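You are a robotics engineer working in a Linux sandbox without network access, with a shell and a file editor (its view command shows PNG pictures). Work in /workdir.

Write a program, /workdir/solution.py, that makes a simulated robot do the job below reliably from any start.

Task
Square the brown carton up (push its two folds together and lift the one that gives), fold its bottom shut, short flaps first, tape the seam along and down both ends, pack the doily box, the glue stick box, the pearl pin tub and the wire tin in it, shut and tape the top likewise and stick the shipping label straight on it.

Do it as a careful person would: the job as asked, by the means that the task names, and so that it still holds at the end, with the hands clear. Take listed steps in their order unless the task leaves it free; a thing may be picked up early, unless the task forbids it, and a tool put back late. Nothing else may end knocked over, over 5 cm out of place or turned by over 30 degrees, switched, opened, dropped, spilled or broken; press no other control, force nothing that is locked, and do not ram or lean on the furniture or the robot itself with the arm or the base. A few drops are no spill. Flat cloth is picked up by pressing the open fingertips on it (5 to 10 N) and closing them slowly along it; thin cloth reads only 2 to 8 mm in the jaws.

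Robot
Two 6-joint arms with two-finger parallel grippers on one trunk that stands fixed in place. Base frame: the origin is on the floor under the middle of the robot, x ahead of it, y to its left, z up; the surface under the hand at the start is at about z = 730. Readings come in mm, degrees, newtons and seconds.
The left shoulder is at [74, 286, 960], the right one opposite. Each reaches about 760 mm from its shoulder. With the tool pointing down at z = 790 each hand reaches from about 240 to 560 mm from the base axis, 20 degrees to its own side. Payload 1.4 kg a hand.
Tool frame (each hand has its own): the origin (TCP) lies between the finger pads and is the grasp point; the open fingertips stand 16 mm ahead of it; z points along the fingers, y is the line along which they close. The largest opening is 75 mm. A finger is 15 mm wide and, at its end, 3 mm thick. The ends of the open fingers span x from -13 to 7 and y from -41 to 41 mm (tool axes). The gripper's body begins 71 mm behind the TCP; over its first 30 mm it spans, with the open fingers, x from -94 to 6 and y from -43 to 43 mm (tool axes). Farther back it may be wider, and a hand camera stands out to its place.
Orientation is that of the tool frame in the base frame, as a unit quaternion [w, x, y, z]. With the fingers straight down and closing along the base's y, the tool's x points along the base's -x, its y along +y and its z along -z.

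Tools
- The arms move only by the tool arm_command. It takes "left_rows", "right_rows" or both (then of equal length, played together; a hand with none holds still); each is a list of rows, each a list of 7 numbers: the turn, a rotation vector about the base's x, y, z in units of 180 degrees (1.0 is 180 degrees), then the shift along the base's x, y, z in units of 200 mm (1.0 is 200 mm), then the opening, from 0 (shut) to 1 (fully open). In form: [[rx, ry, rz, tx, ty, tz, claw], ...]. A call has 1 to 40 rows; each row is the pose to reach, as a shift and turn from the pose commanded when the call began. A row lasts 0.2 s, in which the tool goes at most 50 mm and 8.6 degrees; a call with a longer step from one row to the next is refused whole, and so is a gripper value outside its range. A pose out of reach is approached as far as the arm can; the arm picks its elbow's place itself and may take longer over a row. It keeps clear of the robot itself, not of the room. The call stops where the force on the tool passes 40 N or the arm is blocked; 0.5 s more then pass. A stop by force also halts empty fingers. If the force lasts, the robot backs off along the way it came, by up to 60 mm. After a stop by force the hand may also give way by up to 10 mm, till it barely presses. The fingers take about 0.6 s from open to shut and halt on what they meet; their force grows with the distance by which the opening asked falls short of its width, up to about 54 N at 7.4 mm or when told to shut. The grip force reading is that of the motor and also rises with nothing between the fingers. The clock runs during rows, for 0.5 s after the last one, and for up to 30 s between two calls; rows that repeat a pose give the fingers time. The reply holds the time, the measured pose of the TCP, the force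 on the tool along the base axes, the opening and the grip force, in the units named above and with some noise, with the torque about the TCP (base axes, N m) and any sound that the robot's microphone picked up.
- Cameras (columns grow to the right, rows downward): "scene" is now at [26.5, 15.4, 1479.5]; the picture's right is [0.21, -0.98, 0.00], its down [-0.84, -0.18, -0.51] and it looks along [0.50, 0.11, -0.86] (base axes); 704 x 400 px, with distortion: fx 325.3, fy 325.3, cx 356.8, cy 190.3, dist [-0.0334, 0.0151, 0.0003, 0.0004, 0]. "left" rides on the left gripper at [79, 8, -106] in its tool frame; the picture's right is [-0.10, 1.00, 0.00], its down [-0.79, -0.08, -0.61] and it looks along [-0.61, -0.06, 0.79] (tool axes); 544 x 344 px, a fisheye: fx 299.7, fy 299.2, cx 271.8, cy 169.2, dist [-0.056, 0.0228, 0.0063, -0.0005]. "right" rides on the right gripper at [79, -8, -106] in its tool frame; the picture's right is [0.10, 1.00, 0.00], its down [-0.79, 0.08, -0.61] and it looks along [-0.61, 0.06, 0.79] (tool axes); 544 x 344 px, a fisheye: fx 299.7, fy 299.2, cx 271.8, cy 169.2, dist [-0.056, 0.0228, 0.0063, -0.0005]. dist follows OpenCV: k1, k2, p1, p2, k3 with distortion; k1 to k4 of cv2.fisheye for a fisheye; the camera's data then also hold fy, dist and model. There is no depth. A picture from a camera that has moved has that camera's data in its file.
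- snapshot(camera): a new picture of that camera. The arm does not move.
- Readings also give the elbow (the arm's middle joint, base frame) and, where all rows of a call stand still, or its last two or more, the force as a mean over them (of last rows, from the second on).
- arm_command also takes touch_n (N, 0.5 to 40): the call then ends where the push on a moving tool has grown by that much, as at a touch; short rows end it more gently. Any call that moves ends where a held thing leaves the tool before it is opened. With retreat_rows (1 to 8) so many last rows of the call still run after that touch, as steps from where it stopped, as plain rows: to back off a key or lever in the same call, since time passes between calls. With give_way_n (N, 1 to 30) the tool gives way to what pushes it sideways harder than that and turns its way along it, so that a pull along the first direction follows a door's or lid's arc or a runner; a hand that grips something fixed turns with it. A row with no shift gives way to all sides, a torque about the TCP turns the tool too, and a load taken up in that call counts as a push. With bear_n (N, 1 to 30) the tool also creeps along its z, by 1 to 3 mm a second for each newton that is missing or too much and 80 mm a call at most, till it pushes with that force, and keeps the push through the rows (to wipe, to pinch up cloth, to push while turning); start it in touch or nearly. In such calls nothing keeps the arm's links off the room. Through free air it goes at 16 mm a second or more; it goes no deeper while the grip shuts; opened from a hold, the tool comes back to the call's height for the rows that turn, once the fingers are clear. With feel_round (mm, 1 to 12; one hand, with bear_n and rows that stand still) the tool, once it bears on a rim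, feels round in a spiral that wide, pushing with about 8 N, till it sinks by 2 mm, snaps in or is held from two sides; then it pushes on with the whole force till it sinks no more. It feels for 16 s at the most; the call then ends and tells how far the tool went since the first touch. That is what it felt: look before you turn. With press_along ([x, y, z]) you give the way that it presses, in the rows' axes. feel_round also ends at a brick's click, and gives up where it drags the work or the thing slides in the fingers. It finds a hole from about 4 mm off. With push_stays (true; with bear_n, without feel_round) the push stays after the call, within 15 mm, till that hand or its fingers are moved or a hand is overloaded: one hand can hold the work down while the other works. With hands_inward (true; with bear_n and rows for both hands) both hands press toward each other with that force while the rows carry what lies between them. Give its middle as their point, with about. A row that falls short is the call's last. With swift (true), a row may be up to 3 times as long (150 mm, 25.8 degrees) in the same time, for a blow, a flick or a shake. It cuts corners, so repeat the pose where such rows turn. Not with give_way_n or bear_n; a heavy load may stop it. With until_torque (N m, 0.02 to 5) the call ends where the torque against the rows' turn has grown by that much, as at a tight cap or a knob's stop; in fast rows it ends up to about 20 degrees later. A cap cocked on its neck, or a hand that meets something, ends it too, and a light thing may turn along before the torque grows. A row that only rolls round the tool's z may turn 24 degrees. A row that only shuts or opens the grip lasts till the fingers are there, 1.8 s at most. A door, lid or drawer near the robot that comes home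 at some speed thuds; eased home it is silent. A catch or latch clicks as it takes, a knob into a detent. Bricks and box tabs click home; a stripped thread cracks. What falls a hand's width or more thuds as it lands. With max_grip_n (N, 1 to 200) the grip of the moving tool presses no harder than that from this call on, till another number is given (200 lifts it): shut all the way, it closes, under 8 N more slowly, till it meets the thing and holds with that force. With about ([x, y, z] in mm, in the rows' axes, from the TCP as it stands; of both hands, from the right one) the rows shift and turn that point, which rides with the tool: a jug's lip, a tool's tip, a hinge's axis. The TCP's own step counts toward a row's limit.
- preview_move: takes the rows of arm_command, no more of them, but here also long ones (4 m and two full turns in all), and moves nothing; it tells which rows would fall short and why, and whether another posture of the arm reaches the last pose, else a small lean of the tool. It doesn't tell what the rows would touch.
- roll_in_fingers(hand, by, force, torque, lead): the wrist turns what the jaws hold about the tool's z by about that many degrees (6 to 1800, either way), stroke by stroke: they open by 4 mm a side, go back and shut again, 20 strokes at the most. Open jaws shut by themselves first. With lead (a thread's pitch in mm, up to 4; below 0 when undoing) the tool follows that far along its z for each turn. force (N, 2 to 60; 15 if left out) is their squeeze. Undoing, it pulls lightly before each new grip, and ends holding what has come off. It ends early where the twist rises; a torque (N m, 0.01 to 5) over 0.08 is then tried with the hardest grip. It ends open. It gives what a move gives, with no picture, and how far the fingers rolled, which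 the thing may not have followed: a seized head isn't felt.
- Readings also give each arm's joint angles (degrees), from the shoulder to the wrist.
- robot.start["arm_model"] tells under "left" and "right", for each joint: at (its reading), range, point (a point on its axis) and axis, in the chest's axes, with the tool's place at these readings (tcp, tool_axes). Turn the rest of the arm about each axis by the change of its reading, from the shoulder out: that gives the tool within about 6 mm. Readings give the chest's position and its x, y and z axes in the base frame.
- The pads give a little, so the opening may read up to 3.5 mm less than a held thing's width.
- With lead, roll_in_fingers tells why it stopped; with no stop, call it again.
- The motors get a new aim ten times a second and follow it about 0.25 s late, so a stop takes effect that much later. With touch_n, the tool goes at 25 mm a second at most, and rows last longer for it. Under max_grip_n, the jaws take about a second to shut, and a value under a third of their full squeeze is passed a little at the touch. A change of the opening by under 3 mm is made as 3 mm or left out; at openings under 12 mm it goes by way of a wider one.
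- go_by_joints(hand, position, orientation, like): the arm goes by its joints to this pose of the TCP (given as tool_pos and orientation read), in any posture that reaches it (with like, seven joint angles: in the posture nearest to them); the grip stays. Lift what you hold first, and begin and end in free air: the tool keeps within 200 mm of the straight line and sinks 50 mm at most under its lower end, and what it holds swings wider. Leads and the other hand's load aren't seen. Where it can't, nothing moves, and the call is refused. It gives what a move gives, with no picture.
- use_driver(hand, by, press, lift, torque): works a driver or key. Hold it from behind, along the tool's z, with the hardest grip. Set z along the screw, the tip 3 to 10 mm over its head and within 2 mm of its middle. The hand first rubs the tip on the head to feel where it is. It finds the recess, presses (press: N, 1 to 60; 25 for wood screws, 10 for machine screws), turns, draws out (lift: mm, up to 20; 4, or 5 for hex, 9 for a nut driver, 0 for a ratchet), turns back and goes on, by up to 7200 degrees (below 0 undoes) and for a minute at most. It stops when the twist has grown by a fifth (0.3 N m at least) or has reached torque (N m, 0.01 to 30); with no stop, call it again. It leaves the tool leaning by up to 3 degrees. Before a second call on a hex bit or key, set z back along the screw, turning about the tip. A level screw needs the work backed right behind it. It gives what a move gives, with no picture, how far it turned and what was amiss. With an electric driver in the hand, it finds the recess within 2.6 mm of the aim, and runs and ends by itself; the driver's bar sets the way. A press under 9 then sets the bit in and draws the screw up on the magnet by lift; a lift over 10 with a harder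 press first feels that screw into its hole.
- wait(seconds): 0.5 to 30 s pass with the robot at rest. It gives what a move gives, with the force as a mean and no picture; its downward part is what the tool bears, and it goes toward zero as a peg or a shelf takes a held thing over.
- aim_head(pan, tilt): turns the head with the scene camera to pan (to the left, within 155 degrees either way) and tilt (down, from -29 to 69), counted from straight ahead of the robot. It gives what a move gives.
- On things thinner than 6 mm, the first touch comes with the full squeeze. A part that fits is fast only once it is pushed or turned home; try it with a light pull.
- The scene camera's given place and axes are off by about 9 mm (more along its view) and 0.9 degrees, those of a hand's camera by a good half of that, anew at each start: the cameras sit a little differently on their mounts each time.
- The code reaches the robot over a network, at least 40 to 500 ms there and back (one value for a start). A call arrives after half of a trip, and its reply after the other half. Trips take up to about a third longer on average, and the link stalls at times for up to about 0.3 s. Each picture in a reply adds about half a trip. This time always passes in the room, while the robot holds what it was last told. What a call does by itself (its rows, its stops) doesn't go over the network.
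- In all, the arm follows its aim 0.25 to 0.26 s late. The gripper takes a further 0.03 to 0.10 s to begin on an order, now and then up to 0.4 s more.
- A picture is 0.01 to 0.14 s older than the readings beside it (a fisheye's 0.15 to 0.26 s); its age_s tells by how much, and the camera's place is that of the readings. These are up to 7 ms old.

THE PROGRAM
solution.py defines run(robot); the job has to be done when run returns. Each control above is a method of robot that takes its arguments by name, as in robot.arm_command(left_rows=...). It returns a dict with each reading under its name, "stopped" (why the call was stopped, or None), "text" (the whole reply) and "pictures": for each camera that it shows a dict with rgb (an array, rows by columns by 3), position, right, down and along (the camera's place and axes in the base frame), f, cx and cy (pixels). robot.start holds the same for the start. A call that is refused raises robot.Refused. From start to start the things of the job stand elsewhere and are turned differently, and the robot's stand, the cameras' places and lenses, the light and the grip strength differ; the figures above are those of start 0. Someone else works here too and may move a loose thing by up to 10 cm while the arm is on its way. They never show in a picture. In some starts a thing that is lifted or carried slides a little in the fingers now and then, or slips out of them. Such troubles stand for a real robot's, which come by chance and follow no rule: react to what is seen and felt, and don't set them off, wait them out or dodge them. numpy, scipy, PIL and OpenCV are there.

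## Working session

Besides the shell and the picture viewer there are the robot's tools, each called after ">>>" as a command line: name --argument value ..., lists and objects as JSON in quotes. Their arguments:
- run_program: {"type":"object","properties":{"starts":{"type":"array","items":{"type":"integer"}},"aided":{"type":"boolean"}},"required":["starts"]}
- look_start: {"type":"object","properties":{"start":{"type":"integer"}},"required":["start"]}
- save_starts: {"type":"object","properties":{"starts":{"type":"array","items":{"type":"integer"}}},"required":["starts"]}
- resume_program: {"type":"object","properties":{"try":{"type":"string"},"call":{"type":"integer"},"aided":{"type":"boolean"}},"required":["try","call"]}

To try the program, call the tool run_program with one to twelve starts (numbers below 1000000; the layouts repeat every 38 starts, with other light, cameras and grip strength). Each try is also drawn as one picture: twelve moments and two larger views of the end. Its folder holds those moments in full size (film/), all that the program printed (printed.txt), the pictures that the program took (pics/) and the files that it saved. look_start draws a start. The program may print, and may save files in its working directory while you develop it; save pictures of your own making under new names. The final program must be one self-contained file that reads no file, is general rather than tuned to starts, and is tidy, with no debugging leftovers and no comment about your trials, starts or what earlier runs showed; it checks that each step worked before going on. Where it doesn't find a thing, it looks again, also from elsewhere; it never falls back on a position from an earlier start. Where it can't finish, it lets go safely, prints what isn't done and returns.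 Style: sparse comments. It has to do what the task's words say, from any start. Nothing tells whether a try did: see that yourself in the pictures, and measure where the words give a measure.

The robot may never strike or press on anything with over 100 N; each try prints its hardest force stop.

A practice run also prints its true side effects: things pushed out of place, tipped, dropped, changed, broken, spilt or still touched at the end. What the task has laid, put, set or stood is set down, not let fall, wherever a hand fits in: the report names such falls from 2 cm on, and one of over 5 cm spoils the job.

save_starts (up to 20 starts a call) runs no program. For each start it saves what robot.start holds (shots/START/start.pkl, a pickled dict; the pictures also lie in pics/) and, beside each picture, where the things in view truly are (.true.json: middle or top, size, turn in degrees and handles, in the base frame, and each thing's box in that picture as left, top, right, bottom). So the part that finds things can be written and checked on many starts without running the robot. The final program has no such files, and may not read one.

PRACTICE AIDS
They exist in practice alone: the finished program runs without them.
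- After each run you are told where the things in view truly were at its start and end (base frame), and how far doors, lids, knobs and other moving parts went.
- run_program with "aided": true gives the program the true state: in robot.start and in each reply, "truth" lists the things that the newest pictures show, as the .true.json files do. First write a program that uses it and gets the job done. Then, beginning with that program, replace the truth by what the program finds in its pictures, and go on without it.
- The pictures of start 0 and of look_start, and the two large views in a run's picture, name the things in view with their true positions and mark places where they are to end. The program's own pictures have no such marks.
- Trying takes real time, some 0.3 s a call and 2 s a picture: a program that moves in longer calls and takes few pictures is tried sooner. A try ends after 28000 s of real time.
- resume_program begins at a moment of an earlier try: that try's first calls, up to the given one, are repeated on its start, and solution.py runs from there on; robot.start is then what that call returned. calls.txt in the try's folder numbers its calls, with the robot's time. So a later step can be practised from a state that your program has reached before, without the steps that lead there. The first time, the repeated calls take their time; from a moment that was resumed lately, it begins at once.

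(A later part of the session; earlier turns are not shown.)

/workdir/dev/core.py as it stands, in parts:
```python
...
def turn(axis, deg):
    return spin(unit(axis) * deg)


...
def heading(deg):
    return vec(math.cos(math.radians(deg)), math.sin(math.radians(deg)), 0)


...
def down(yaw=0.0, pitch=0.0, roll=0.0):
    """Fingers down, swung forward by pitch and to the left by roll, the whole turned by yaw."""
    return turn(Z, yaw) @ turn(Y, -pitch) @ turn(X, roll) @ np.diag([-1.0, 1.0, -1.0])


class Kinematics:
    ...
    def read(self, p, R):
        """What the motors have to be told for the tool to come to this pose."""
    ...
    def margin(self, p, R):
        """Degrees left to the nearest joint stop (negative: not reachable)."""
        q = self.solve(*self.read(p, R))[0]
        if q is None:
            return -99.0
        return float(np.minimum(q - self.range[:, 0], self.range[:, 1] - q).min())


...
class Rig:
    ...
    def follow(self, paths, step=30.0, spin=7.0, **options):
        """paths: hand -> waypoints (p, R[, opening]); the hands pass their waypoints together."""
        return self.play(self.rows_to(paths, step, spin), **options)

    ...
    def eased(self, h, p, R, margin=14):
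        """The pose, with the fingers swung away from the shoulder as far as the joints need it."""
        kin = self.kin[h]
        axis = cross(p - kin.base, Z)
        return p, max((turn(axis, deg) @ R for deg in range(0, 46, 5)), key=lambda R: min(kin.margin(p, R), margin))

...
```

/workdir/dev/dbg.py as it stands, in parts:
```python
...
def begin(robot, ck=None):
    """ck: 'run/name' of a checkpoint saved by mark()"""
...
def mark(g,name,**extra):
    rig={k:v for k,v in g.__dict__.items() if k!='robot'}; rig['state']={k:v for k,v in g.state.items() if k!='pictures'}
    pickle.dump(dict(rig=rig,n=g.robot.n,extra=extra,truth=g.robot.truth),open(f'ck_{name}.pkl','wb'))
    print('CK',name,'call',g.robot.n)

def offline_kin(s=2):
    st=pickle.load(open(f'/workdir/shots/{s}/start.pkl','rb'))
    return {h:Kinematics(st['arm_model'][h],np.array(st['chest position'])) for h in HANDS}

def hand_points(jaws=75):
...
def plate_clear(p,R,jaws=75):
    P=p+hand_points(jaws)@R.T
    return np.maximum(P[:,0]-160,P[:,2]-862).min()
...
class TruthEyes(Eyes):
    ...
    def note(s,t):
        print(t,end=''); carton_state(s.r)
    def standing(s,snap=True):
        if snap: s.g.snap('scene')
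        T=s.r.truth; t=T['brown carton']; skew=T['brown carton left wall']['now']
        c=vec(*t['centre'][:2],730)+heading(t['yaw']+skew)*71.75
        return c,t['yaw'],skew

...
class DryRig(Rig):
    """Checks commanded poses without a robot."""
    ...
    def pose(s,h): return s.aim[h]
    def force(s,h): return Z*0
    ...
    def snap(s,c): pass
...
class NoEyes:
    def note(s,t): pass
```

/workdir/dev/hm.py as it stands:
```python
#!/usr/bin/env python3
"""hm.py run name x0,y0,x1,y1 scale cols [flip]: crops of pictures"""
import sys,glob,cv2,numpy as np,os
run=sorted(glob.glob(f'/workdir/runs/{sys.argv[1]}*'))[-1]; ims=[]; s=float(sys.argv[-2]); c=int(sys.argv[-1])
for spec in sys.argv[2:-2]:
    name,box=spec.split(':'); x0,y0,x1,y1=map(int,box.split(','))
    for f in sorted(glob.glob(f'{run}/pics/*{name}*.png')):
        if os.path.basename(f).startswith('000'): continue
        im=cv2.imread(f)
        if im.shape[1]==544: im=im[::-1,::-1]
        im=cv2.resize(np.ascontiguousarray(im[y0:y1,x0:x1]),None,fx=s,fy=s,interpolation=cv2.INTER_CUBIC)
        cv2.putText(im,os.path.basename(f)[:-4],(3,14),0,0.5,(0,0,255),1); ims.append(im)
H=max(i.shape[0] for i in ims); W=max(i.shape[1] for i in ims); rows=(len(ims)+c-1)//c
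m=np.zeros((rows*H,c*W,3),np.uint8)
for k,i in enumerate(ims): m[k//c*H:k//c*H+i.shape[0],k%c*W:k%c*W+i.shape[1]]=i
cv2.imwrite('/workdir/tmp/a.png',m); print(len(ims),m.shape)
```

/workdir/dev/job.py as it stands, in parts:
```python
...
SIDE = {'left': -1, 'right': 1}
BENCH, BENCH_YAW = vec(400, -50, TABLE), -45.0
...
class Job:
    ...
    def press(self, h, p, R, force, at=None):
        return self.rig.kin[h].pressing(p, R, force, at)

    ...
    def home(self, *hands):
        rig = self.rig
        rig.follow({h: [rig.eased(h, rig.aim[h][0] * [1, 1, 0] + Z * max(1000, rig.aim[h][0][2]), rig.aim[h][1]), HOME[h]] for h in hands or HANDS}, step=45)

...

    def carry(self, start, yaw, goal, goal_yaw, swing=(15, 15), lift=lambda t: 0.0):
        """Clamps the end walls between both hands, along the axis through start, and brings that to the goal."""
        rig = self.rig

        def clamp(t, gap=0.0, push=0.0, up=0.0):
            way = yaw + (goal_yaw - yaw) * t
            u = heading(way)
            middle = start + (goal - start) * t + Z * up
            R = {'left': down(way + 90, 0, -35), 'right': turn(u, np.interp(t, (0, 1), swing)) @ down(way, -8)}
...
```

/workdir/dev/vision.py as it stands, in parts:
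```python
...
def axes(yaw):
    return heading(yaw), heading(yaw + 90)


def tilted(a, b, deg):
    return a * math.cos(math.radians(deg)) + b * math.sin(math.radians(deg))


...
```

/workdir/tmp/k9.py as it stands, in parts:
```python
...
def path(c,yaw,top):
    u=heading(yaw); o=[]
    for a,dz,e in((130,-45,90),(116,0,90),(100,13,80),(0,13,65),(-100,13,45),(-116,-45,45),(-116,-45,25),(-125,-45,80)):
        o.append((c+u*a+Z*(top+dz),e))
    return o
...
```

```bash
cd /workdir; cat dev/dbg.py; cat solution.py
```

```text
from eyes import *
import pickle, os, json
np.set_printoptions(precision=1, suppress=True, linewidth=200)
class Halt(Exception): pass
class Spy:
    """Wraps the robot: logs each call, keeps truth."""
    def __init__(s, robot):
        s.r=robot; s.start=robot.start; s.Refused=robot.Refused; s.quiet=False; s.strict=False; s.n=0; s.truth={}; s.log=[]
        s._t(robot.start)
    def _t(s,r):
        for t in r.get('truth',[]) or []: s.truth[t['name']]=t
    def __getattr__(s,name):
        f=getattr(s.r,name)
        def g(**k):
            r=f(**k); s.n+=1; s._t(r)
            s.log.append((s.n,name,k,{a:b for a,b in r.items() if a not in('pictures','text')}))
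            if r.get('heard'): print(f'  #{s.n} HEARD',r['heard'])
            if name not in('snapshot','preview_move') and (not s.quiet or any('out of reach' in a for a in r) or (r['stopped'] and not (s.quiet==2 and 'as much as was asked' in r['stopped']))):
                hs=[h for h in HANDS if h+'_rows' in k or k.get('hand')==h]
                o={a:b for a,b in k.items() if not a.endswith('_rows') and a not in ('like','position','orientation','hand')}
                line=f'  #{s.n} {name[:4]} {o if o else ""} '
                for h in hs:
                    line+=f"{h[0].upper()} {np.array(r[h+'_tool_pos'])} F{np.array(r[h+'_ft_force'])} o{r[h+'_opening']} g{r[h+'_finger_force']} "
                known=('left_','right_','chest','head','time','text','truth','pictures','stopped')
                ex={a:b for a,b in r.items() if not a.startswith(known) and 'joints allow' not in a}
                print(line, (r['stopped'] or '').replace('; the commanded pose now lies on the row\'s line, as far along as the tool got',' [line]').replace('the force on the tool changed by as much as was asked','touch'), ex or '')
            if getattr(s,'strict',0) is True and name=='arm_command' and (any('out of reach' in a for a in r) or (r['stopped'] and 'as much as was asked' not in r['stopped'] and 'held thing' not in r['stopped'])): raise Halt()
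            return r
        return g
    def show(s,*keys):
        for n,t in s.truth.items():
            if any(k in n for k in keys):
                print('   T',n.replace('brown carton','bc'),t.get('centre',t.get('top')),{a:t[a] for a in ('yaw','tilt','now','size') if a in t})
    def dump(s,name='log.pkl'):
        pickle.dump(s.log,open(name,'wb'))
def load_cam(path):
    d=json.load(open(path+'.json')); d['rgb']=cv2.imread(path+'.png')[...,::-1]
    return Camera(d)
def camera_pose(h, at, target, up):
    """tool pose such that the hand camera stands at `at`, looking at target, picture-up (toward the fingertips' side) near `up`"""
    s=1 if h=='left' else -1
    Rc=Rot.from_matrix(np.column_stack([[-0.10*s,1,0],[-0.79,-0.08*s,-0.61],[-0.61,-0.06*s,0.79]])).as_matrix()
    a=unit(np.array(target,float)-at); d=-unit(up-a*np.dot(a,up))
    R=np.column_stack([np.cross(d,a),d,a])@Rc.T
    return at-R@vec(79,8*s,-106),R
def rectify(cam,z,x0,x1,y0,y1,s=2.0,grid=50):
    xs=np.arange(x1,x0,-1/s); ys=np.arange(y1,y0,-1/s)
    P=np.stack([*np.meshgrid(xs,ys,indexing='ij'),np.full((len(xs),len(ys)),z)],-1)
    px=cam.project(P).astype(np.float32)
    im=cv2.remap(np.ascontiguousarray(cam.rgb[...,::-1]),px[...,0],px[...,1],cv2.INTER_CUBIC)
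    if grid:
        ov=im.copy()
        for x in np.arange(math.ceil(x0/grid)*grid,x1,grid):
            r=int((x1-x)*s); cv2.line(ov,(0,r),(im.shape[1],r),(255,255,255),1); cv2.putText(im,str(int(x)),(0,r-2),0,0.4,(0,0,255),1); cv2.putText(ov,str(int(x)),(0,r-2),0,0.4,(0,0,255),1)
        for y in np.arange(math.ceil(y0/grid)*grid,y1,grid):
            c=int((y1-y)*s); cv2.line(ov,(c,0),(c,im.shape[0]),(255,255,255),1); cv2.putText(im,str(int(y)),(c+1,10),0,0.4,(0,0,255),1); cv2.putText(ov,str(int(y)),(c+1,10),0,0.4,(0,0,255),1)
        im=cv2.addWeighted(im,0.6,ov,0.4,0)
    return im
def tile(ims,c):
    H=max(i.shape[0] for i in ims); W=max(i.shape[1] for i in ims); rows=(len(ims)+c-1)//c
    m=np.zeros((rows*H,c*W,3),np.uint8)
    for k,i in enumerate(ims): m[k//c*H:k//c*H+i.shape[0],k%c*W:k%c*W+i.shape[1]]=i
    return m

def carton_state(robot):
    T=robot.truth; o=[]
    c=T.get('brown carton')
    if c: o.append(f"c{[round(x) for x in c['centre']]} y{c['yaw']:.0f} t{c['tilt']}")
    for n,t in sorted(T.items()):
        if 'now' in t and abs(t['now'])>1.5 and 'back wall' not in n and 'right wall' not in n: o.append(''.join(w[0] for w in n.split()[2:])+f"={t['now']:.0f}")
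    print('   T',' '.join(o))

def begin(robot, ck=None):
    """ck: 'run/name' of a checkpoint saved by mark()"""
    import glob
    robot=Spy(robot); extra={}
    if not ck: return robot,Rig(robot),extra
    run,name=ck.split('/')
    d=pickle.load(open(glob.glob(f'/workdir/runs/{run}_*')[0]+f'/ck_{name}.pkl','rb'))
    g=Rig.__new__(Rig); g.__dict__.update(d['rig']); g.robot=robot
    for k in g.kin.values(): k.__dict__.setdefault('load',(0.0,Z*0))
    if 'left_tool_pos' in robot.start: g.state=robot.start
    robot.n,extra=d['n'],d['extra']
    robot.truth={**d['truth'],**robot.truth}
    return robot,g,extra
def mark(g,name,**extra):
    rig={k:v for k,v in g.__dict__.items() if k!='robot'}; rig['state']={k:v for k,v in g.state.items() if k!='pictures'}
    pickle.dump(dict(rig=rig,n=g.robot.n,extra=extra,truth=g.robot.truth),open(f'ck_{name}.pkl','wb'))
    print('CK',name,'call',g.robot.n)

def offline_kin(s=2):
    st=pickle.load(open(f'/workdir/shots/{s}/start.pkl','rb'))
    return {h:Kinematics(st['arm_model'][h],np.array(st['chest position'])) for h in HANDS}

def hand_points(jaws=75):
    g=jaws/2; P=[]
    for s in(-1,1):
        for x,z,t in((7,16,3),(-8,16,3),(-29,-5,10),(-50,-27,16),(-72,-36,19),(-94,-45,23),(-94,-60,23),(7,-60,23),(7,-48,23),(7,-16,13)):
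            P+=[(x,s*g,z),(x,s*(g+t),z)]
        P+=[(x,s*43,z) for x in(-94,-44,6) for z in(-60,-82)]
        P+=[(95,s*20,-119),(79,s*20,-103),(79,s*20,-135),(40,0,-117)]
    P+=[(-44+30*math.cos(a),30*math.sin(a),z) for a in np.arange(0,6.2,.785) for z in(-120,-165,-210)]
    return np.array(P,float)
def plate_clear(p,R,jaws=75):
    P=p+hand_points(jaws)@R.T
    return np.maximum(P[:,0]-160,P[:,2]-862).min()
def check(K,h,poses,jaws=75):
    return (round(min(K[h].margin(*w[:2]) for w in poses)),round(min(plate_clear(*w[:2],jaws) for w in poses)))

class TruthEyes(Eyes):
    def __init__(s,g): s.g=s.rig=g; s.r=g.robot
    def flat(s):
        s.g.snap('scene')
        if 'brown carton' not in s.r.truth: s.r.aim_head(pan=0,tilt=60); s.g.snap('scene')
        T=s.r.truth; t=T['brown carton']; yaw=t['yaw']
        if 'brown carton left top flap' in T and 'brown carton right top flap' in T:
            yaw=bearing(np.subtract(T['brown carton right top flap']['centre'],T['brown carton left top flap']['centre']))
        return vec(*t['centre'][:2],730),yaw
    def gun(s):
        s.look(-35,58); t=s.r.truth['teal tape gun']; print('   gun',t['centre'],t['yaw'],t['tilt']); return vec(*t['centre']),t['yaw']
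    def note(s,t):
        print(t,end=''); carton_state(s.r)
    def standing(s,snap=True):
        if snap: s.g.snap('scene')
        T=s.r.truth; t=T['brown carton']; skew=T['brown carton left wall']['now']
        c=vec(*t['centre'][:2],730)+heading(t['yaw']+skew)*71.75
        return c,t['yaw'],skew

def arm_spheres(kin,p,R,jaws):
    q,P=kin.solve(p,R)
    if q is None: return None
    _,_,ax,_=kin.forward(q); s,el,j4,w=P; d=unit(w-j4); n=ax[1]; a5=np.cross(d,n)
    L=lambda a,b,k: [a+(b-a)*t for t in np.linspace(0,1,k)]
    o=[(c,33.3) for c in L(w+a5*68+d*5.6,w+d*5.6,3)]+[(c,36) for c in L(j4,el,6)]+[(j4+n*s*12+a5*3.6,43.3) for s in(-1,1)]
    o+=[(c,24) for c in L(w,p+R@vec(-44,0,-100),4)]+[(p+R@vec(a,s*40,-69),5) for a in np.linspace(-87,-3,4) for s in(-1,0,1)]
    o+=[(c,6) for s in(-1,1) for c in L(p+R@vec(0,s*(jaws/2+2),8),p+R@vec(-15,s*(jaws/2+12),-45),3)+[p+R@vec(-50,s*(jaws/2+12),-40),p+R@vec(-84,s*(jaws/2+12),-50)]]
    o+=[(p+R@vec(79,0,-119),16),(p+R@vec(40,0,-117),10),(p+R@vec(-88,0,-100),10)]
    return np.array([a for a,b in o]),np.array([b for a,b in o])
GUN_SPHERES=np.array([(x,-17,0,17) for x in range(-145,-20,20)]+[(36.5+36*math.cos(a),10+36*math.sin(a),z,17) for a in np.arange(0,6.2,.785) for z in(-12,12)]+[(140.5,-49.5,z,13) for z in(-16,16)]+[(105,-30,z,13) for z in(-16,16)])
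def arm_gap(K,left,right):
    A=arm_spheres(K['left'],*left);B=arm_spheres(K['right'],*right)
    if A is None or B is None: return -99
    if K['right'].load[0]>4:
        from job import BACK_GRIP
        B=np.vstack([B[0],right[0]+(GUN_SPHERES[:,:3]-BACK_GRIP[0])@BACK_GRIP[1]@right[1].T]),np.r_[B[1],GUN_SPHERES[:,3]]
    return (np.linalg.norm(A[0][:,None]-B[0],axis=2)-A[1][:,None]-B[1]).min()
class DryRig(Rig):
    """Checks commanded poses without a robot."""
    def __init__(s,start=2,verbose=True):
        s.kin=offline_kin(start); s.aim=dict(HOME); s.jaws={h:75. for h in HANDS}; s.verbose=verbose; s.worst=[99,999,999]; s.state={}; s.robot=None
    def pose(s,h): return s.aim[h]
    def force(s,h): return Z*0
    def opening(s,h): return s.jaws[h]
    def snap(s,c): pass
    def wait(s,t): pass
    def play(s,tracks,**o):
        m={h:99 for h in tracks}; gap=999; pl=999
        for i in range(len(next(iter(tracks.values())))):
            for h,t in tracks.items():
                s.aim[h],s.jaws[h]=t[i][:2],t[i][2]; m[h]=min(m[h],s.kin[h].margin(*t[i][:2])); pl=min(pl,plate_clear(*t[i]))
            gap=min(gap,arm_gap(s.kin,*[(*s.aim[h],s.jaws[h]) for h in HANDS]))
        s.worst=[min(s.worst[0],*m.values()),min(s.worst[1],gap),min(s.worst[2],pl)]
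        if s.verbose and (s.verbose>1 or min(m.values())<8 or gap<15 or pl<15):
            import inspect
            f=[x for x in inspect.stack() if x.filename.endswith(('job.py','solution.py')) or 'tmp/' in x.filename]
            print('  ',' < '.join(f'{x.function}:{x.lineno}' for x in f[:2]),{h[0]:round(v) for h,v in m.items()},'gap',round(gap),'plate',round(pl))
class NoEyes:
    def note(s,t): pass
import sys; sys.path.insert(0,'/workdir/dev'); sys.path.insert(0,'/workdir/tmp')
from dbg import *
from job import *
PACK=vec(355,0,730)
def run(robot):
    robot,g,ex=begin(robot,'065/taped'); robot.quiet=2; robot.strict=True
    e=TruthEyes(g); j=Job(g,e); j.mark=lambda n: mark(g,n)
    try:
        park=ex['park']; p,R=j.gun_grip(park,True); g.move('right',p+Z*200,R); j.lay_gun(park,True); j.home('right')
        e.look(0,60); c,yaw,skew=e.standing(); mark(g,'parked',park=park)
        j.tip(c,yaw,vec(392,-25,730),BENCH_YAW,116,73.5); g.snap('scene'); e.note('lying'); mark(g,'lying')
        u,v=axes(BENCH_YAW)
        j.tip(vec(392,-25,730)-v*22,BENCH_YAW,PACK,BENCH_YAW,73.5,69.3); j.home(); g.snap('scene'); e.note('open'); mark(g,'open',park=park)
    except Halt: g.snap('scene')
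if __name__=='__main__':
    g=DryRig(verbose=2); j=Job(g,NoEyes()); u,v=axes(BENCH_YAW)
    j.tip(BENCH,BENCH_YAW,BENCH,BENCH_YAW,116,73.5); j.tip(BENCH-v*22,BENCH_YAW,PACK,BENCH_YAW,73.5,69.3); j.home()
    j.carry(PACK+Z*70,-45,vec(425,-50,800),-45)
    for pitch in (-20,-15,-10,0): print(pitch,[check(g.kin,'left',[(PACK-u*34+Z*z,down(-45,pitch))],60) for z in (35,75,120,160,200,230)])
```

```bash
cd /workdir; cat dev/vision.py dev/eyes.py; cat runs/066_start2/printed.txt | head -60; python3 dev/hm.py 066 scene:220,60,480,300 1.7 4
```

```text
from core import *

LENGTH, WIDTH, HEIGHT, FLAP, BOARD = 200.0, 140.0, 91.0, 70.5, 3.5
SHORT_HEIGHT = 84.0


def axes(yaw):
    return heading(yaw), heading(yaw + 90)


def tilted(a, b, deg):
    return a * math.cos(math.radians(deg)) + b * math.sin(math.radians(deg))


def carton(centre, R, skew=90.0, upper=(0, 0, 0, 0), lower=(0, 0, 0, 0)):
    """The panels as (middle, half sides). R: length, width, tube axis; flaps: left, right, near, far."""
    u, v, w = R.T
    side = tilted(u, v, skew)
    out = tilted(u, v, skew - 90)
    walls = ((-u * LENGTH / 2, -out, side, WIDTH, SHORT_HEIGHT), (u * LENGTH / 2, out, side, WIDTH, SHORT_HEIGHT),
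             (-side * WIDTH / 2, -v, u, LENGTH, HEIGHT), (side * WIDTH / 2, v, u, LENGTH, HEIGHT))
    panels = []
    for k, (at, normal, along, length, height) in enumerate(walls):
        middle = centre + at + normal * BOARD / 2
        panels.append([middle, along * (length / 2 + 0.7), w * (height / 2 + 2.5), normal * BOARD / 2])
        for end, angles in ((w, upper), (-w, lower)):
            d = tilted(end, -normal, angles[k])
            panels.append([middle + end * height / 2 + d * (FLAP + 2.5) / 2, along * (length / 2 - 2.8),
                           d * (FLAP - 2.5) / 2, tilted(normal, end, angles[k]) * BOARD / 2])
    return np.array(panels)


def lying(c, yaw, skew):
    """The tube on its front wall, whose middle is at c."""
    u, v = axes(yaw)
    return carton(c + Z * BOARD + tilted(u, Z, skew) * WIDTH / 2, np.column_stack([u, Z, -v]), skew)


def chroma(rgb):
    level = np.log(np.asarray(rgb, np.float32) + 6)
    return np.stack([level[..., 0] - level[..., 1], level[..., 2] - level[..., 1]], -1)


def hits(solids, origin, rays):
    """Distance along each ray to each box (inf for a miss)."""
    inverse = np.linalg.inv(solids[:, 1:])
    o = np.einsum('kj,kji->ki', origin - solids[:, 0], inverse)
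    d = np.einsum('nj,kji->nki', rays, inverse) + 1e-12
    a, b = (-1 - o) / d, (1 - o) / d
    enter, leave = np.minimum(a, b).max(2), np.maximum(a, b).min(2)
    return np.where((enter < leave) & (enter > 0), enter, np.inf)


def outline(cam, solids, spacing):
    """Points on the outline of the boxes: their box, place on it, pixel and outward normal."""
    index, local, along = [], [], []
    for k, solid in enumerate(solids):
        for axis in range(3):
            count = int(2 * np.linalg.norm(solid[1 + axis]) / spacing)
            for a, b in ((-1, -1), (-1, 1), (1, -1), (1, 1)):
                for t in (np.arange(count) + 0.5) / max(count, 1) * 2 - 1:
                    index.append(k)
                    local.append([1, *np.roll([t, a, b], axis)])
                    along.append(unit(solid[1 + axis]))
    index, local = np.array(index), np.array(local)
    pts = np.einsum('ni,nij->nj', local, solids[index])
    px = cam.project(pts)
    tangent = cam.project(pts + np.array(along)) - px
    normal = tangent[:, ::-1] * [1, -1] / (np.linalg.norm(tangent, axis=1)[:, None] + 1e-9)
    size = vec(*cam.rgb.shape[1::-1])
    seen = ((pts - cam.p) @ cam.R[:, 2] > 30) & (px > 4).all(1) & (px < size - 5).all(1)
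    index, local, px, normal = index[seen], local[seen], px[seen], normal[seen]
    if not len(px):
        return index, local, px, normal
    free = {s: np.all([np.isinf(hits(solids, cam.p, cam.rays(px + normal * s * d))).all(1) for d in (0.05, 3)], 0) for s in (1, -1)}
    keep = free[1] ^ free[-1]
    return index[keep], local[keep], px[keep], (normal * np.where(free[1], 1, -1)[:, None])[keep]


def find_edges(cam, px, normal, reach):
    """How far along each normal the thing's colour gives way to the table's, and whether it does."""
    d = np.arange(-reach - 4, reach + 4.01, 0.5)
    at = (px[:, None] + normal[:, None] * d[:, None]).astype(np.float32)
    f = cv2.remap(cam.warmth, at[..., 0], at[..., 1], cv2.INTER_LINEAR, borderValue=0.5)
    total = np.cumsum(np.clip(f, -0.1, 1.1), 1)
    n = f.shape[1] - 16
    inside, outside = (total[:, 5:5 + n] - total[:, 0:n]) / 5, (total[:, 15:15 + n] - total[:, 10:10 + n]) / 5
    score = np.where((inside > 0.72) & (outside < 0.25), inside - outside + 1 - 0.3 * np.abs(d[8:-8]) / reach, 0)
    best = score.argmax(1)
    rows = np.arange(len(px))
    window = f[rows[:, None], best[:, None] + np.arange(1, 16)]
    hi, lo = inside[rows, best][:, None], outside[rows, best][:, None]
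    share = np.clip((window - lo) / np.maximum(hi - lo, 0.1), 0, 1)
    return d[best + 8] + (share.sum(1) - 7.5) * 0.5, score[rows, best] > 0


def fit(cams, model, x, prior, reaches=(24, 12, 6, 3, 3), spacing=8.0):
    """model(x) gives the boxes and each camera's pose; prior(x) further residuals. Returns x and the share of good edges."""
    x = np.array(x, float)

    def place(x):
        solids, poses = model(x)
        for cam, (p, R) in zip(cams, poses):
            cam.p, cam.R = p, R
        return solids

    for reach in reaches:
        solids, marks, count = place(x), [], 0
        for cam in cams:
            index, local, px, normal = outline(cam, solids, spacing)
            count += len(px)
            if len(px):
                d, ok = find_edges(cam, px, normal, reach)
                marks.append((cam, index[ok], local[ok], (px + normal * d[:, None])[ok], normal[ok]))

        def residual(x):
            solids = place(x)
            return np.concatenate([((cam.project(np.einsum('ni,nij->nj', local, solids[index])) - px) * normal).sum(1)
                                   for cam, index, local, px, normal in marks] + [prior(x)])

        r = residual(x)
        n = len(r) - len(prior(x))
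        J = np.column_stack([(residual(x + 0.01 * e) - r) / 0.01 for e in np.eye(len(x))])
        step = np.zeros(len(x))
        for scale in np.geomspace(reach, max(0.6, reach / 6), 6):
            w = np.ones(len(r))
            w[:n] = 0.25 / (1 + ((r + J @ step)[:n] / scale) ** 2) ** 2
            step = -np.linalg.solve(J.T @ (J * w[:, None]) + 1e-9 * np.eye(len(x)), J.T @ (r * w))
        x += step
    r = residual(x)[:n]
    fit.last = marks, r, np.linalg.inv(J.T @ (J * w[:, None]) + 1e-9 * np.eye(len(x)))
    return x, np.sum(np.abs(r) < 1.5) / max(count, 1)
from vision import *

HOME = {'left': (vec(290, 390, 1000), down(0, 20)), 'right': (vec(290, -400, 1000), down(0, 20))}
ARM_SPREAD = vec(1.2, 0.6, 1, 3, 2, 2, 9, 9, 4, 0.5, 0.5, 1)
LENS_SPREAD = {'scene': vec(9, 9, 12, 0.9, 0.9, 0.9), 'left': vec(5, 5, 6, 0.5, 0.5, 0.5), 'right': vec(5, 5, 6, 0.5, 0.5, 0.5)}
SURVEY = {
    'left': ((350, 140, 890, 20, -25, -40), (260, -90, 870, 10, 10, -45), (250, -90, 950, -5, 5, -20),
             (300, 90, 850, -60, 30, 0), (370, -120, 850, -80, 50, -10), (380, 140, 870, -80, 25, -15),
             (410, 30, 870, -85, -20, 40), (380, 20, 860, -65, 55, 30)),
    'right': ((360, -110, 850, 35, 55, 25), (330, -210, 880, 30, 10, 25), (260, 150, 920, -45, 35, 45),
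              (280, 20, 920, -20, -15, 40), (250, -30, 970, -40, -15, 5), (260, -230, 940, -45, 15, 45),
              (400, -50, 860, -30, 50, 0), (300, -250, 940, 40, 0, -45))}


class Eyes:
    def __init__(self, rig):
        self.rig = rig

    def snap(self, name):
        cam = self.rig.snap(name)
        tint = chroma(cam.rgb)
        warmth = tint[..., 0] - tint[..., 1]
        table = (warmth < -0.1) & (cam.rgb.sum(2) > 200)
        cam.warmth = (warmth - (np.median(warmth[table]) if table.sum() > 2000 else np.percentile(warmth, 10))) / 0.92
        return cam

    def look(self, pan, tilt):
        self.rig.state = self.rig.robot.aim_head(pan=float(pan), tilt=float(tilt))
        return self.snap('scene')

    def calibrate(self, c, yaw, known=False):
        """Pictures of the flat carton from many postures tell where the hands and cameras truly are."""
        rig = self.rig
        cams = [self.look(*way) for way in ((-25, 55), (20, 66), (0, 60))]
        shift = np.clip(c + 70 * heading(yaw) - (380, -80, TABLE), (-40, -70, 0), (50, 60, 0))
        for h in HANDS:
            for posture in SURVEY[h]:
                rig.move(h, posture[:3] + shift, down(*posture[3:]), step=45, spin=8)
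                cams.append(self.snap(h))
            rig.follow({h: [HOME[h]]}, step=45, spin=8)
        self.cams = cams
        return self.solve(cams, c, yaw, known)

    def solve(self, cams, c, yaw, known):
        rig = self.rig
        names = ('scene', *HANDS)
        spread = np.concatenate([vec(30, 30, 10) * (0.001 if known else 1), *(LENS_SPREAD[n] for n in names), ARM_SPREAD, ARM_SPREAD])

        def split(x):
            return dict(zip(names, x[3:21].reshape(3, 6))), dict(zip(HANDS, x[21:].reshape(2, 12)))

        def model(x):
            lens, arm = split(x)
            return (lying(c + vec(*x[:2], 0), yaw + x[2], 2.1),
                    [rig.viewpoint(cam, lens[cam.name], arm.get(cam.name)) for cam in cams])

        x, share = fit(cams, model, np.zeros(45), lambda x: x / spread, (40, 30, 20, 12, 6, 3, 3))
        print('calibration', x[:3], share, *split(x))
        rig.lens_error, arm = split(x)
        for h in HANDS:
            rig.kin[h].error = arm[h]
            rig.aim[h] = rig.kin[h].true(*rig.order[h])
        return c + vec(*x[:2], 0), yaw + x[2]
gun hang [ 1.7 -1.6  2.2] [-0.2 -0.3  0.1] [-1.1  0.9 -2.7] [-0.29, 0.05, -0.01]
CK parked call 202
('clamped', array([-4.2,  4.2, -0.9]), array([ 4.1, -4.6, -0.9]), np.float64(221.82075583083483))   T c[358, -111, 846] y-44 t90 bbf=90 fbf=90 lbf=90 lw=88 rbf=91
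('turned', array([-2.9,  3.6,  1.9]), array([ 1.9, -5.3,  0.4]))   T c[345, -75, 846] y-43 t90 bbf=90 fbf=90 lbf=90 lw=88 rbf=91
('down', array([-2.4,  1.6,  2.3]), array([ 1.6, -1.7,  0.3]))   T c[345, -76, 846] y-43 t90 bbf=90 fbf=90 lbf=90 lw=88 rbf=91
lying   T c[344, -76, 846] y-43 t90 bbf=90 fbf=90 lbf=90 lw=88 rbf=91
CK lying call 212
('clamped', array([-3.9,  4.8,  0.8]), array([ 4.5, -3.9,  1. ]), np.float64(220.10985763853859))   T c[346, -76, 847] y-42 t90 bbf=90 fbf=90 lbf=90 lw=88 rbf=91 rtf=3
('turned', array([-4. ,  3.1,  1.8]), array([ 0.6, -5.2, -0.4]))   T c[349, -14, 906] y-41 t124 bbf=90 btf=3 fbf=90 lbf=90 lw=88 rbf=91 rtf=5
('down', array([-2. ,  1.2, -1.7]), array([ 2.6, -1.9,  0.1]))   T c[313, -43, 847] y-43 t90 bbf=90 btf=3 fbf=90 lbf=90 ltf=3 lw=88 rbf=90 rtf=2
open   T c[313, -44, 846] y-43 t90 bbf=90 btf=3 fbf=90 lbf=90 lw=88 rbf=90
CK open call 223
11 (1224, 1768, 3)
```

View /workdir/tmp/a.png

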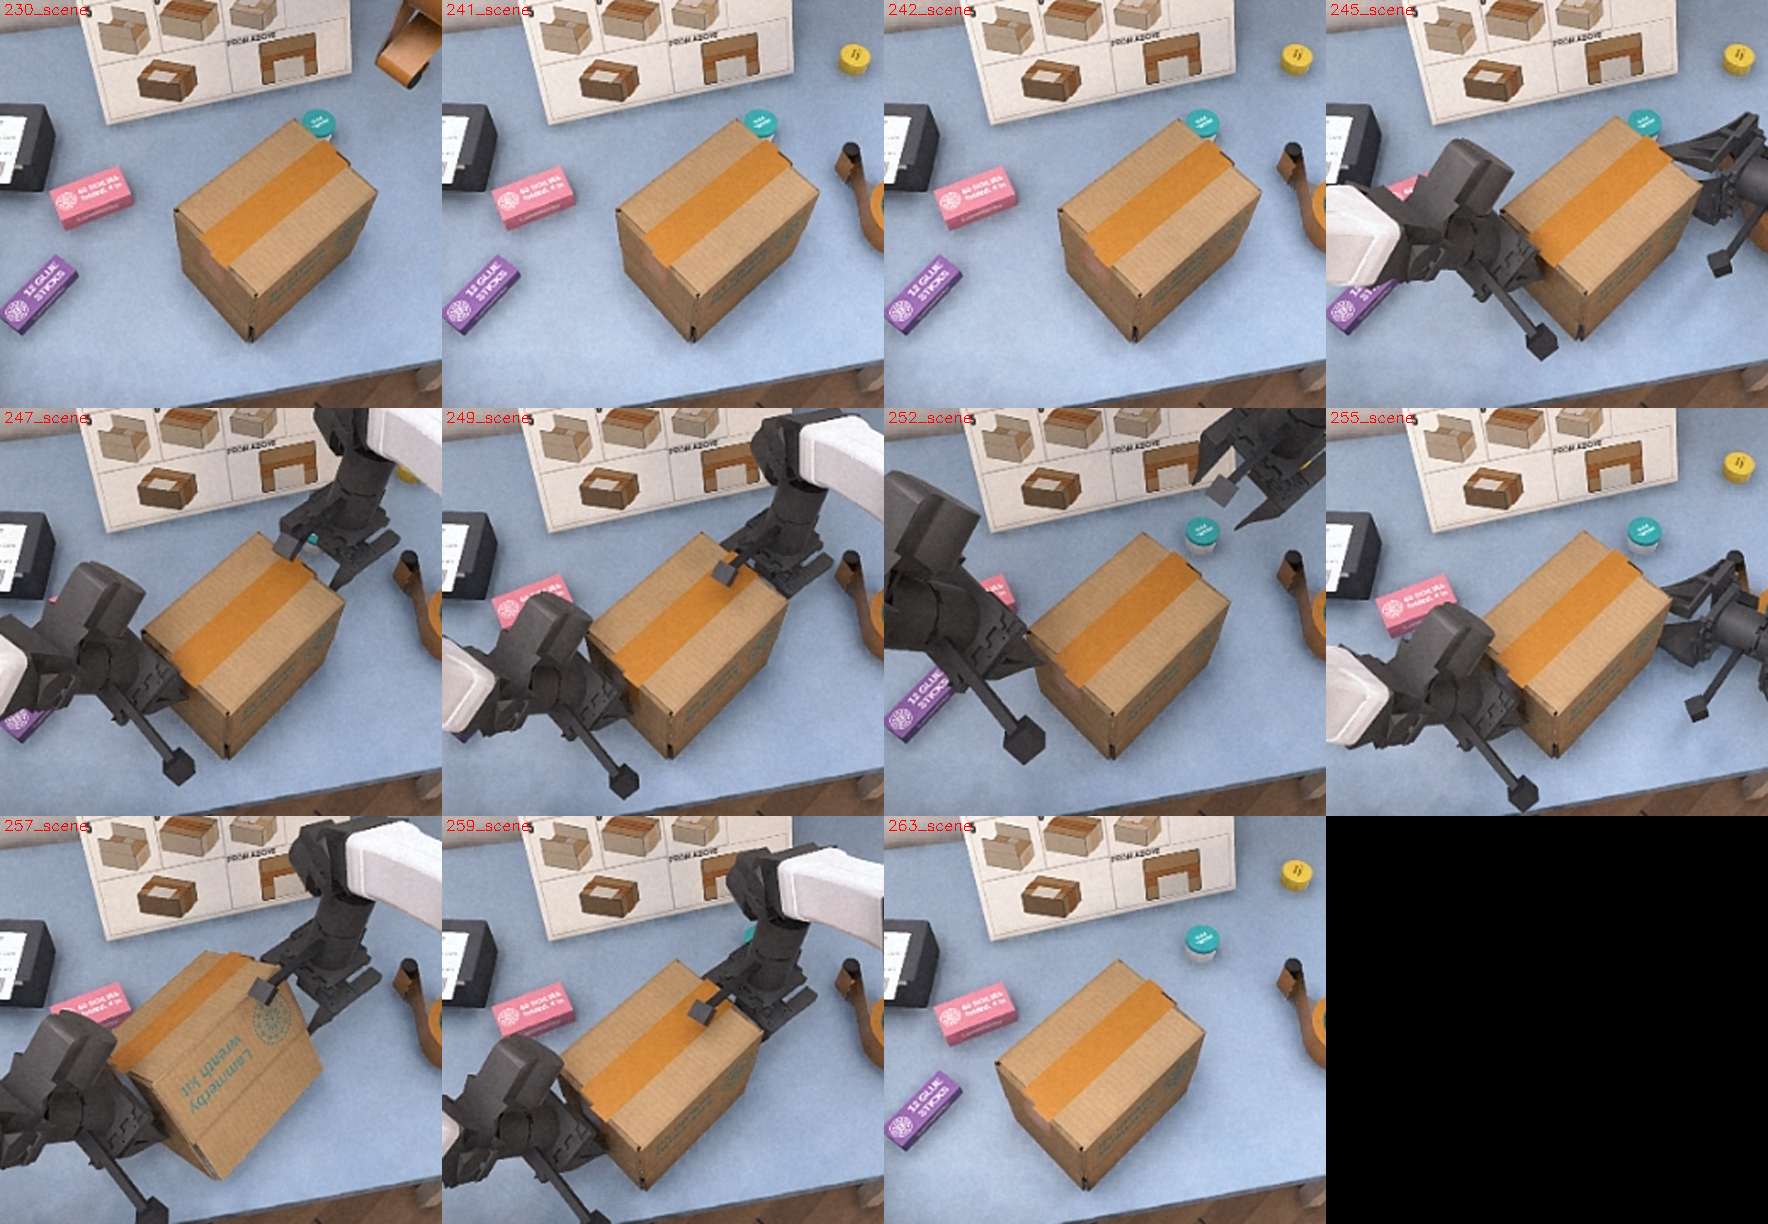

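```bash
cd /workdir; cat > tmp/sw.py <<'E'
import sys; sys.path.insert(0,'/workdir/dev')
from dbg import *
K=offline_kin()
for c in (vec(400,-50,730),vec(370,-10,730),vec(430,-50,730)):
  for yaw in (-45,-60,-90):
    u,v=axes(yaw)
    for al in (30,45):
      for z in (105,60):
        out=[]
        for h in HANDS:
            s=-1 if h=='left' else 1
            ok=''
            for ph in range(-90,91,10):
                R=turn(u,ph)@down(yaw+90,0,s*al)
                tip=c+Z*z+u*s*103.5
                p=tip-R@vec(0,s*3,16)
                m=K[h].margin(p,R); pl=plate_clear(p,R,0); low=(p+hand_points(0)@R.T)[:,2].min()-730
                ok+= ('m' if m<8 else 'p' if pl<12 else 't' if low<15 else '0' if ph==0 else '-')
            out.append(ok)
        print(c[:2],yaw,al,z,*out)
E
python3 tmp/sw.py
```

```text
[400. -50.] -45 30 105 mm-------0---ppppmm mmmmmmmmmmm-------m
[400. -50.] -45 30 60 mmttt----0--pppppmm mmmmmmmmmm------ttm
[400. -50.] -45 45 105 mmmm-----0--ppppppm mmmmmmmmmmmmm----mm
[400. -50.] -45 45 60 mmmmt----0pppppppmm mmmmmmmmmmmm----tmm
[400. -50.] -60 30 105 mm-------0--------m mmmmmmmmmm--------m
[400. -50.] -60 30 60 mmttt----0------pmm mmmmmmmmm0------tmm
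[400. -50.] -60 45 105 mm-------0------mmm mmmmmmmmmm--------m
[400. -50.] -60 45 60 mmttt----0-----mmmm mmmmmmmmmm------ttm
[400. -50.] -90 30 105 mmmmmmm--0-------mm mmmmmmm--0------mmm
[400. -50.] -90 30 60 mmmmmm---0------mmm mmmmmm---0------mmm
[400. -50.] -90 45 105 mmmmmm---0------mmm mmmmmm---0-------mm
[400. -50.] -90 45 60 mmmmm----0------mmm mmmmmm---0------mmm
[370. -10.] -45 30 105 mm-------0---ppppmm mmmmmmmmmm--------m
[370. -10.] -45 30 60 mmttt----0-ppppppmm mmmmmmmmmm------ttm
[370. -10.] -45 45 105 mmm------0-pppppppm mmmmmmmmmmmm-----mm
[370. -10.] -45 45 60 mmmtt----ppppppppmm mmmmmmmmmmm-----tmm
[370. -10.] -60 30 105 mm-------0---ppppmm mmmmmmmmm0-------mm
[370. -10.] -60 30 60 mmttt----0-ppppppmm mmmmmmmmm0------tmm
[370. -10.] -60 45 105 mm-------0--ppmmmmm mmmmmmmmmm--------m
[370. -10.] -60 45 60 mmttt----0pppmmmmmm mmmmmmmmm0------ttm
[370. -10.] -90 30 105 mmmmmm---0------mmm mmmmmm---0------mmm
[370. -10.] -90 30 60 mmmmmm---0------mmm mmmmmm---0------mmm
[370. -10.] -90 45 105 mmmmm----0------mmm mmmmmm---0------mmm
[370. -10.] -90 45 60 mmmmm----0-----mmmm mmmmm----0-----mmmm
[430. -50.] -45 30 105 mm-------0--------m mmmmmmmmmmm-------m
[430. -50.] -45 30 60 mmttt----0------ppm mmmmmmmmmmm-----ttm
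[430. -50.] -45 45 105 mmmm-----0--------m mmmmmmmmmmmmmm---mm
[430. -50.] -45 45 60 mmmmt----0------pmm mmmmmmmmmmmmm---tmm
[430. -50.] -60 30 105 mmm------0--------m mmmmmmmmmm--------m
[430. -50.] -60 30 60 mmttt----0------pmm mmmmmmmmmm------ttm
[430. -50.] -60 45 105 mm-------0-------mm mmmmmmmmmmm-------m
[430. -50.] -60 45 60 mmttt----0------mmm mmmmmmmmmmm-----ttm
[430. -50.] -90 30 105 mmmmmmm--0-------mm mmmmmmm--0-------mm
[430. -50.] -90 30 60 mmmmmmm--0------mmm mmmmmmm--0------mmm
[430. -50.] -90 45 105 mmmmmm---0-------mm mmmmmmm--0-------mm
[430. -50.] -90 45 60 mmmmmm---0------mmm mmmmmmm--0------mmm
```

```bash
cd /workdir; python3 - <<'E'
import re
s=open('dev/job.py').read()
i=s.index('    def carry(')
s=s[:i]+'''    def carry(self, start, yaw, goal, goal_yaw, swing=(25, 25), lift=lambda t: 0.0):
        """Clamps the end walls between both hands, along the axis through start, and brings that to the goal."""
        rig = self.rig

        def clamp(t, gap=0.0, push=0.0, up=0.0):
            way = yaw + (goal_yaw - yaw) * t
            u = heading(way)
            middle = start + (goal - start) * t + Z * up
            T = turn(u, np.interp(t, (0, 1), swing))
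            R = {'left': T @ turn(u, -38) @ down(way + 90, 0, -30), 'right': T @ down(way, -8)}
            poses = {}
            for h, corner in (('left', vec(0, -3, 16)), ('right', vec(7, 0, 16))):
                tip = middle + u * SIDE[h] * (LENGTH / 2 + BOARD + gap)
                poses[h] = *self.press(h, tip - R[h] @ corner, R[h], -u * SIDE[h] * push, tip), 0
            return poses

        def go(*poses, **options):
            rig.follow({h: [p[h] for p in poses] for h in HANDS}, **options)

        def clear(t, up):
            return {h: (*rig.eased(h, *pose[:2]), pose[2]) for h, pose in clamp(t, 30, 0, up).items()}

        go(clear(0, 170), clear(0, 70), clamp(0, 22), step=35)
        go(clamp(0, 0, 2.5), clamp(0, 0, 8), step=6)
        rig.snap('scene'); self.eyes.note(('clamped', rig.force('left'), rig.force('right'), np.dot(rig.pose('right')[0] - rig.pose('left')[0], heading(yaw))))
        go(*(clamp(t, 0, 8, lift(t)) for t in np.linspace(0, 1, 13)), step=14, spin=5)
        rig.snap('scene'); self.eyes.note(('turned', rig.force('left'), rig.force('right')))
        if lift(1):
            go(clamp(1, 0, 6), clamp(1, 0, 4, -6), step=5)
        rig.snap('scene'); self.eyes.note(('down', rig.force('left'), rig.force('right')))
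        go(clamp(1), clamp(1, 20), step=8)
        go(clear(1, 70), clear(1, 170), step=35)

    def tip(self, axis, yaw, goal, goal_yaw, below, beyond):
        """A quarter turn away from the robot. The carton reaches so far below the axis and beyond it."""
        def lift(t):
            return 14 + np.dot(tilted(X, Y, 78 * t)[:2], (below, beyond)) - below - (beyond - below) * t
        self.carry(axis + Z * below, yaw, goal + Z * beyond, goal_yaw, (78, 0), lift)
'''
open('dev/job.py','w').write(s)
E
cat > solution.py <<'E'
import sys; sys.path.insert(0,'/workdir/dev'); sys.path.insert(0,'/workdir/tmp')
from dbg import *
from job import *
PACK=vec(355,0,730); MID=vec(420,-45,730)
def run(robot):
    robot,g,ex=begin(robot,'066/parked'); robot.quiet=2; robot.strict=True
    e=TruthEyes(g); j=Job(g,e); j.mark=lambda n: mark(g,n)
    try:
        park=ex['park']; c,yaw,skew=e.standing()
        j.tip(c,yaw,MID,BENCH_YAW,105,73.5); g.snap('scene'); e.note('lying'); mark(g,'lying')
        j.tip(MID,BENCH_YAW,PACK,BENCH_YAW,73.5,58.3); j.home(); g.snap('scene'); e.note('open'); mark(g,'open',park=park)
    except Halt: g.snap('scene')
if __name__=='__main__':
    g=DryRig(verbose=2); j=Job(g,NoEyes()); u,v=axes(BENCH_YAW)
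    j.tip(vec(408,-60,730),BENCH_YAW,MID,BENCH_YAW,105,73.5); j.tip(MID,BENCH_YAW,PACK,BENCH_YAW,73.5,58.3); j.home()
    j.carry(PACK+Z*60,-45,vec(425,-50,790),-45)
E
python3 solution.py
```

```text
   go:296 < carry:301 {'l': 27, 'r': 24} gap 208 plate -2
   go:296 < carry:302 {'l': 34, 'r': 20} gap 151 plate 2
   go:296 < carry:304 {'l': 33, 'r': 2} gap 147 plate 30
   go:296 < carry:307 {'l': 33, 'r': 3} gap 155 plate 122
   go:296 < carry:309 {'l': 35, 'r': 8} gap 165 plate 104
   go:296 < carry:310 {'l': 38, 'r': 12} gap 209 plate 106
   go:296 < carry:301 {'l': 35, 'r': 20} gap 208 plate 5
   go:296 < carry:302 {'l': 36, 'r': 17} gap 149 plate 10
   go:296 < carry:304 {'l': 32, 'r': 19} gap 146 plate 37
   go:296 < carry:307 {'l': 32, 'r': 23} gap 157 plate 63
   go:296 < carry:309 {'l': 28, 'r': 28} gap 165 plate 47
   go:296 < carry:310 {'l': 28, 'r': 18} gap 210 plate 61
   home:24 < <module>:15 {'l': 13, 'r': 20} gap 219 plate 117
   go:296 < carry:301 {'l': 19, 'r': 24} gap 208 plate 35
   go:296 < carry:302 {'l': 20, 'r': 53} gap 150 plate 35
   go:296 < carry:304 {'l': 25, 'r': 53} gap 148 plate 43
   go:296 < carry:309 {'l': 34, 'r': 55} gap 153 plate 67
   go:296 < carry:310 {'l': 37, 'r': 20} gap 211 plate 75
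```

```bash
cd /workdir; sed -i 's/T @ turn(u, -38) @ down(way + 90, 0, -30)/T @ turn(u, -50) @ down(way + 90, 0, -30)/; s/(78, 0), lift)/(82, 6), lift)/; s/tilted(X, Y, 78 \* t)/tilted(X, Y, 76 * t)/; s/swing=(25, 25)/swing=(35, 35)/; s/clamp(t, 30, 0, up)/clamp(t, 24, 0, up)/; s/clear(0, 70), clamp(0, 22)/clear(0, 70), clamp(0, 18)/' dev/job.py; python3 solution.py
```

```text
   go:296 < carry:301 {'l': 26, 'r': 13} gap 210 plate 12
   go:296 < carry:302 {'l': 33, 'r': 10} gap 150 plate 13
   go:296 < carry:304 {'l': 33, 'r': 12} gap 148 plate 36
   go:296 < carry:307 {'l': 33, 'r': 15} gap 163 plate 132
   go:296 < carry:309 {'l': 34, 'r': 22} gap 176 plate 114
   go:296 < carry:310 {'l': 37, 'r': 18} gap 208 plate 113
   go:296 < carry:301 {'l': 36, 'r': 10} gap 209 plate 14
   go:296 < carry:302 {'l': 36, 'r': 7} gap 148 plate 18
   go:296 < carry:304 {'l': 34, 'r': 9} gap 147 plate 44
   go:296 < carry:307 {'l': 34, 'r': 32} gap 165 plate 68
   go:296 < carry:309 {'l': 31, 'r': 38} gap 177 plate 56
   go:296 < carry:310 {'l': 30, 'r': 20} gap 215 plate 68
   home:24 < <module>:15 {'l': 11, 'r': 22} gap 215 plate 117
   go:296 < carry:301 {'l': 20, 'r': 25} gap 210 plate 37
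   go:296 < carry:302 {'l': 21, 'r': 53} gap 152 plate 37
   go:296 < carry:304 {'l': 25, 'r': 53} gap 150 plate 45
   go:296 < carry:309 {'l': 34, 'r': 55} gap 161 plate 70
   go:296 < carry:310 {'l': 37, 'r': 38} gap 215 plate 78
```

>>> resume_program --try "runs/066_start2" --call 202 --aided true

```text
start 2: the program ran to its end; ended at 377 s after 22 calls; force stops 0; side effects: none; picture: runs/067_start2/film.png
truly, at the start (base frame, mm): brown carton middle [386.0, 0.0, 732.0], turned -88.0 degrees; doily box middle [496.0, 194.0, 746.0], turned -64.0 degrees; brown carton inside top [347.0, -1.0, 803.0], turned -88.0 degrees; glue stick box middle [346.0, 247.0, 741.0], turned -36.0 degrees; pearl pin tub middle [630.0, -142.0, 747.0], turned 127.0 degrees; wire tin middle [788.0, -315.0, 743.0], turned 159.0 degrees; shipping label middle [539.0, 330.0, 805.0], turned -91.0 degrees; doily ruffle middle [202.0, 558.0, 769.0], turned -16.0 degrees; doily ruffle middle [285.0, 574.0, 769.0], turned 31.0 degrees; doily ruffle middle [186.0, 643.0, 769.0], turned -157.0 degrees; doily ruffle middle [268.0, 659.0, 769.0], turned -110.0 degrees; ribbon bow middle [390.0, 595.0, 762.0], turned 101.0 degrees; teal tape gun middle [497.0, -400.0, 759.0], turned 16.0 degrees; pick board middle [277.0, 617.0, 743.0], turned -79.0 degrees; doily ruffle middle [351.0, 675.0, 769.0], turned -63.0 degrees; brown carton right bottom flap middle [315.0, -173.0, 734.0], turned to -0.0 degrees (shut 90.0, open 0.0)
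truly, at the end (base frame, mm): brown carton middle [403.0, 48.0, 777.0], turned -46.0 degrees; doily box middle [496.0, 194.0, 746.0], turned -64.0 degrees; brown carton inside top [352.0, -2.0, 738.0], turned -46.0 degrees; glue stick box middle [346.0, 247.0, 741.0], turned -36.0 degrees; pearl pin tub middle [630.0, -142.0, 747.0], turned 127.0 degrees; wire tin middle [788.0, -315.0, 743.0], turned 159.0 degrees; shipping label middle [539.0, 330.0, 805.0], turned -91.0 degrees; doily ruffle middle [285.0, 574.0, 769.0], turned 31.0 degrees; doily ruffle middle [202.0, 558.0, 769.0], turned -16.0 degrees; teal tape gun middle [458.0, -373.0, 759.0], turned 63.0 degrees; ribbon bow middle [390.0, 595.0, 762.0], turned 101.0 degrees; brown carton left top flap middle [283.0, 68.0, 855.0], turned to 0.0 degrees (shut 90.0, open 0.0); pick board middle [277.0, 617.0, 743.0], turned -79.0 degrees; doily ruffle middle [268.0, 659.0, 769.0], turned -110.0 degrees; doily ruffle middle [186.0, 643.0, 769.0], turned -157.0 degrees; label feeder middle [565.0, 330.0, 767.0], turned -91.0 degrees
truly, parts that move: brown carton right bottom flap turns from 90 (shut) to 0 (open) degrees: -0 at the start, -0 to 90.8 on the way, 89.9 at the end; brown carton right wall turns from 90 (shut) to 0 (open) degrees: 87.5 at the start, 87.5 to 87.5 on the way, 87.5 at the end; brown carton front top flap turns from 90 (shut) to 0 (open) degrees: 1.3 at the start, 0.6 to 1.3 on the way, 0.6 at the end; brown carton front bottom flap turns from 90 (shut) to 0 (open) degrees: 90.3 at the start, 90.2 to 90.3 on the way, 90.2 at the end; brown carton left wall turns from 90 (shut) to 0 (open) degrees: 87.5 at the start, 87.5 to 87.5 on the way, 87.5 at the end; brown carton left bottom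 flap turns from 90 (shut) to 0 (open) degrees: 90 at the start, 89.9 to 90 on the way, 89.9 at the end; brown carton left top flap turns from 90 (shut) to 0 (open) degrees: 0 at the start, 0 to 0 on the way, 0 at the end; brown carton back bottom flap turns from 90 (shut) to 0 (open) degrees: 90.3 at the start, 90.1 to 90.3 on the way, 90.1 at the end
('clamped', array([-3.9,  3.7,  1.4]), array([ 6.9, -6.4, -0.8]), np.float64(218.43280551793373))   T c[360, -109, 846] y-43 t90 bbf=90 fbf=90 lbf=90 lw=88 rbf=91
('turned', array([-7.1,  5.4,  0.3]), array([ 6.4, -4.6,  0.2]))   T c[417, -47, 901] y-41 t166 bbf=90 fbf=90 lbf=90 lw=88 rbf=90
('down', array([-3.1,  1.1,  1.8]), array([ 7.8, -1.9,  0. ]))   T c[427, -36, 875] y-42 t180 bbf=90 fbf=90 lbf=90 lw=88 rbf=90
lying   T c[427, -36, 875] y-43 t180 bbf=90 fbf=90 lbf=90 lw=88 rbf=90
CK lying call 213
('clamped', array([-6.9,  8.4, -0.3]), array([ 6.6, -6. ,  0.1]), np.float64(217.9535097471078))   T c[427, -35, 876] y-43 t180 bbf=90 fbf=90 lbf=90 lw=88 rbf=90
('turned', array([-6.5,  5.2,  0.4]), array([ 1.6, -6.7,  0. ]))   T c[403, 49, 819] y-46 t105 bbf=90 fbf=90 lbf=90 lw=88 rbf=90
('down', array([-2.7,  2.5,  2.3]), array([ 2.6, -2.6,  0.2]))   T c[403, 48, 777] y-45 t90 bbf=90 fbf=90 lbf=90 lw=88 rbf=90
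open   T c[403, 48, 777] y-46 t90 bbf=90 fbf=90 lbf=90 lw=88 rbf=90
CK open call 224
```

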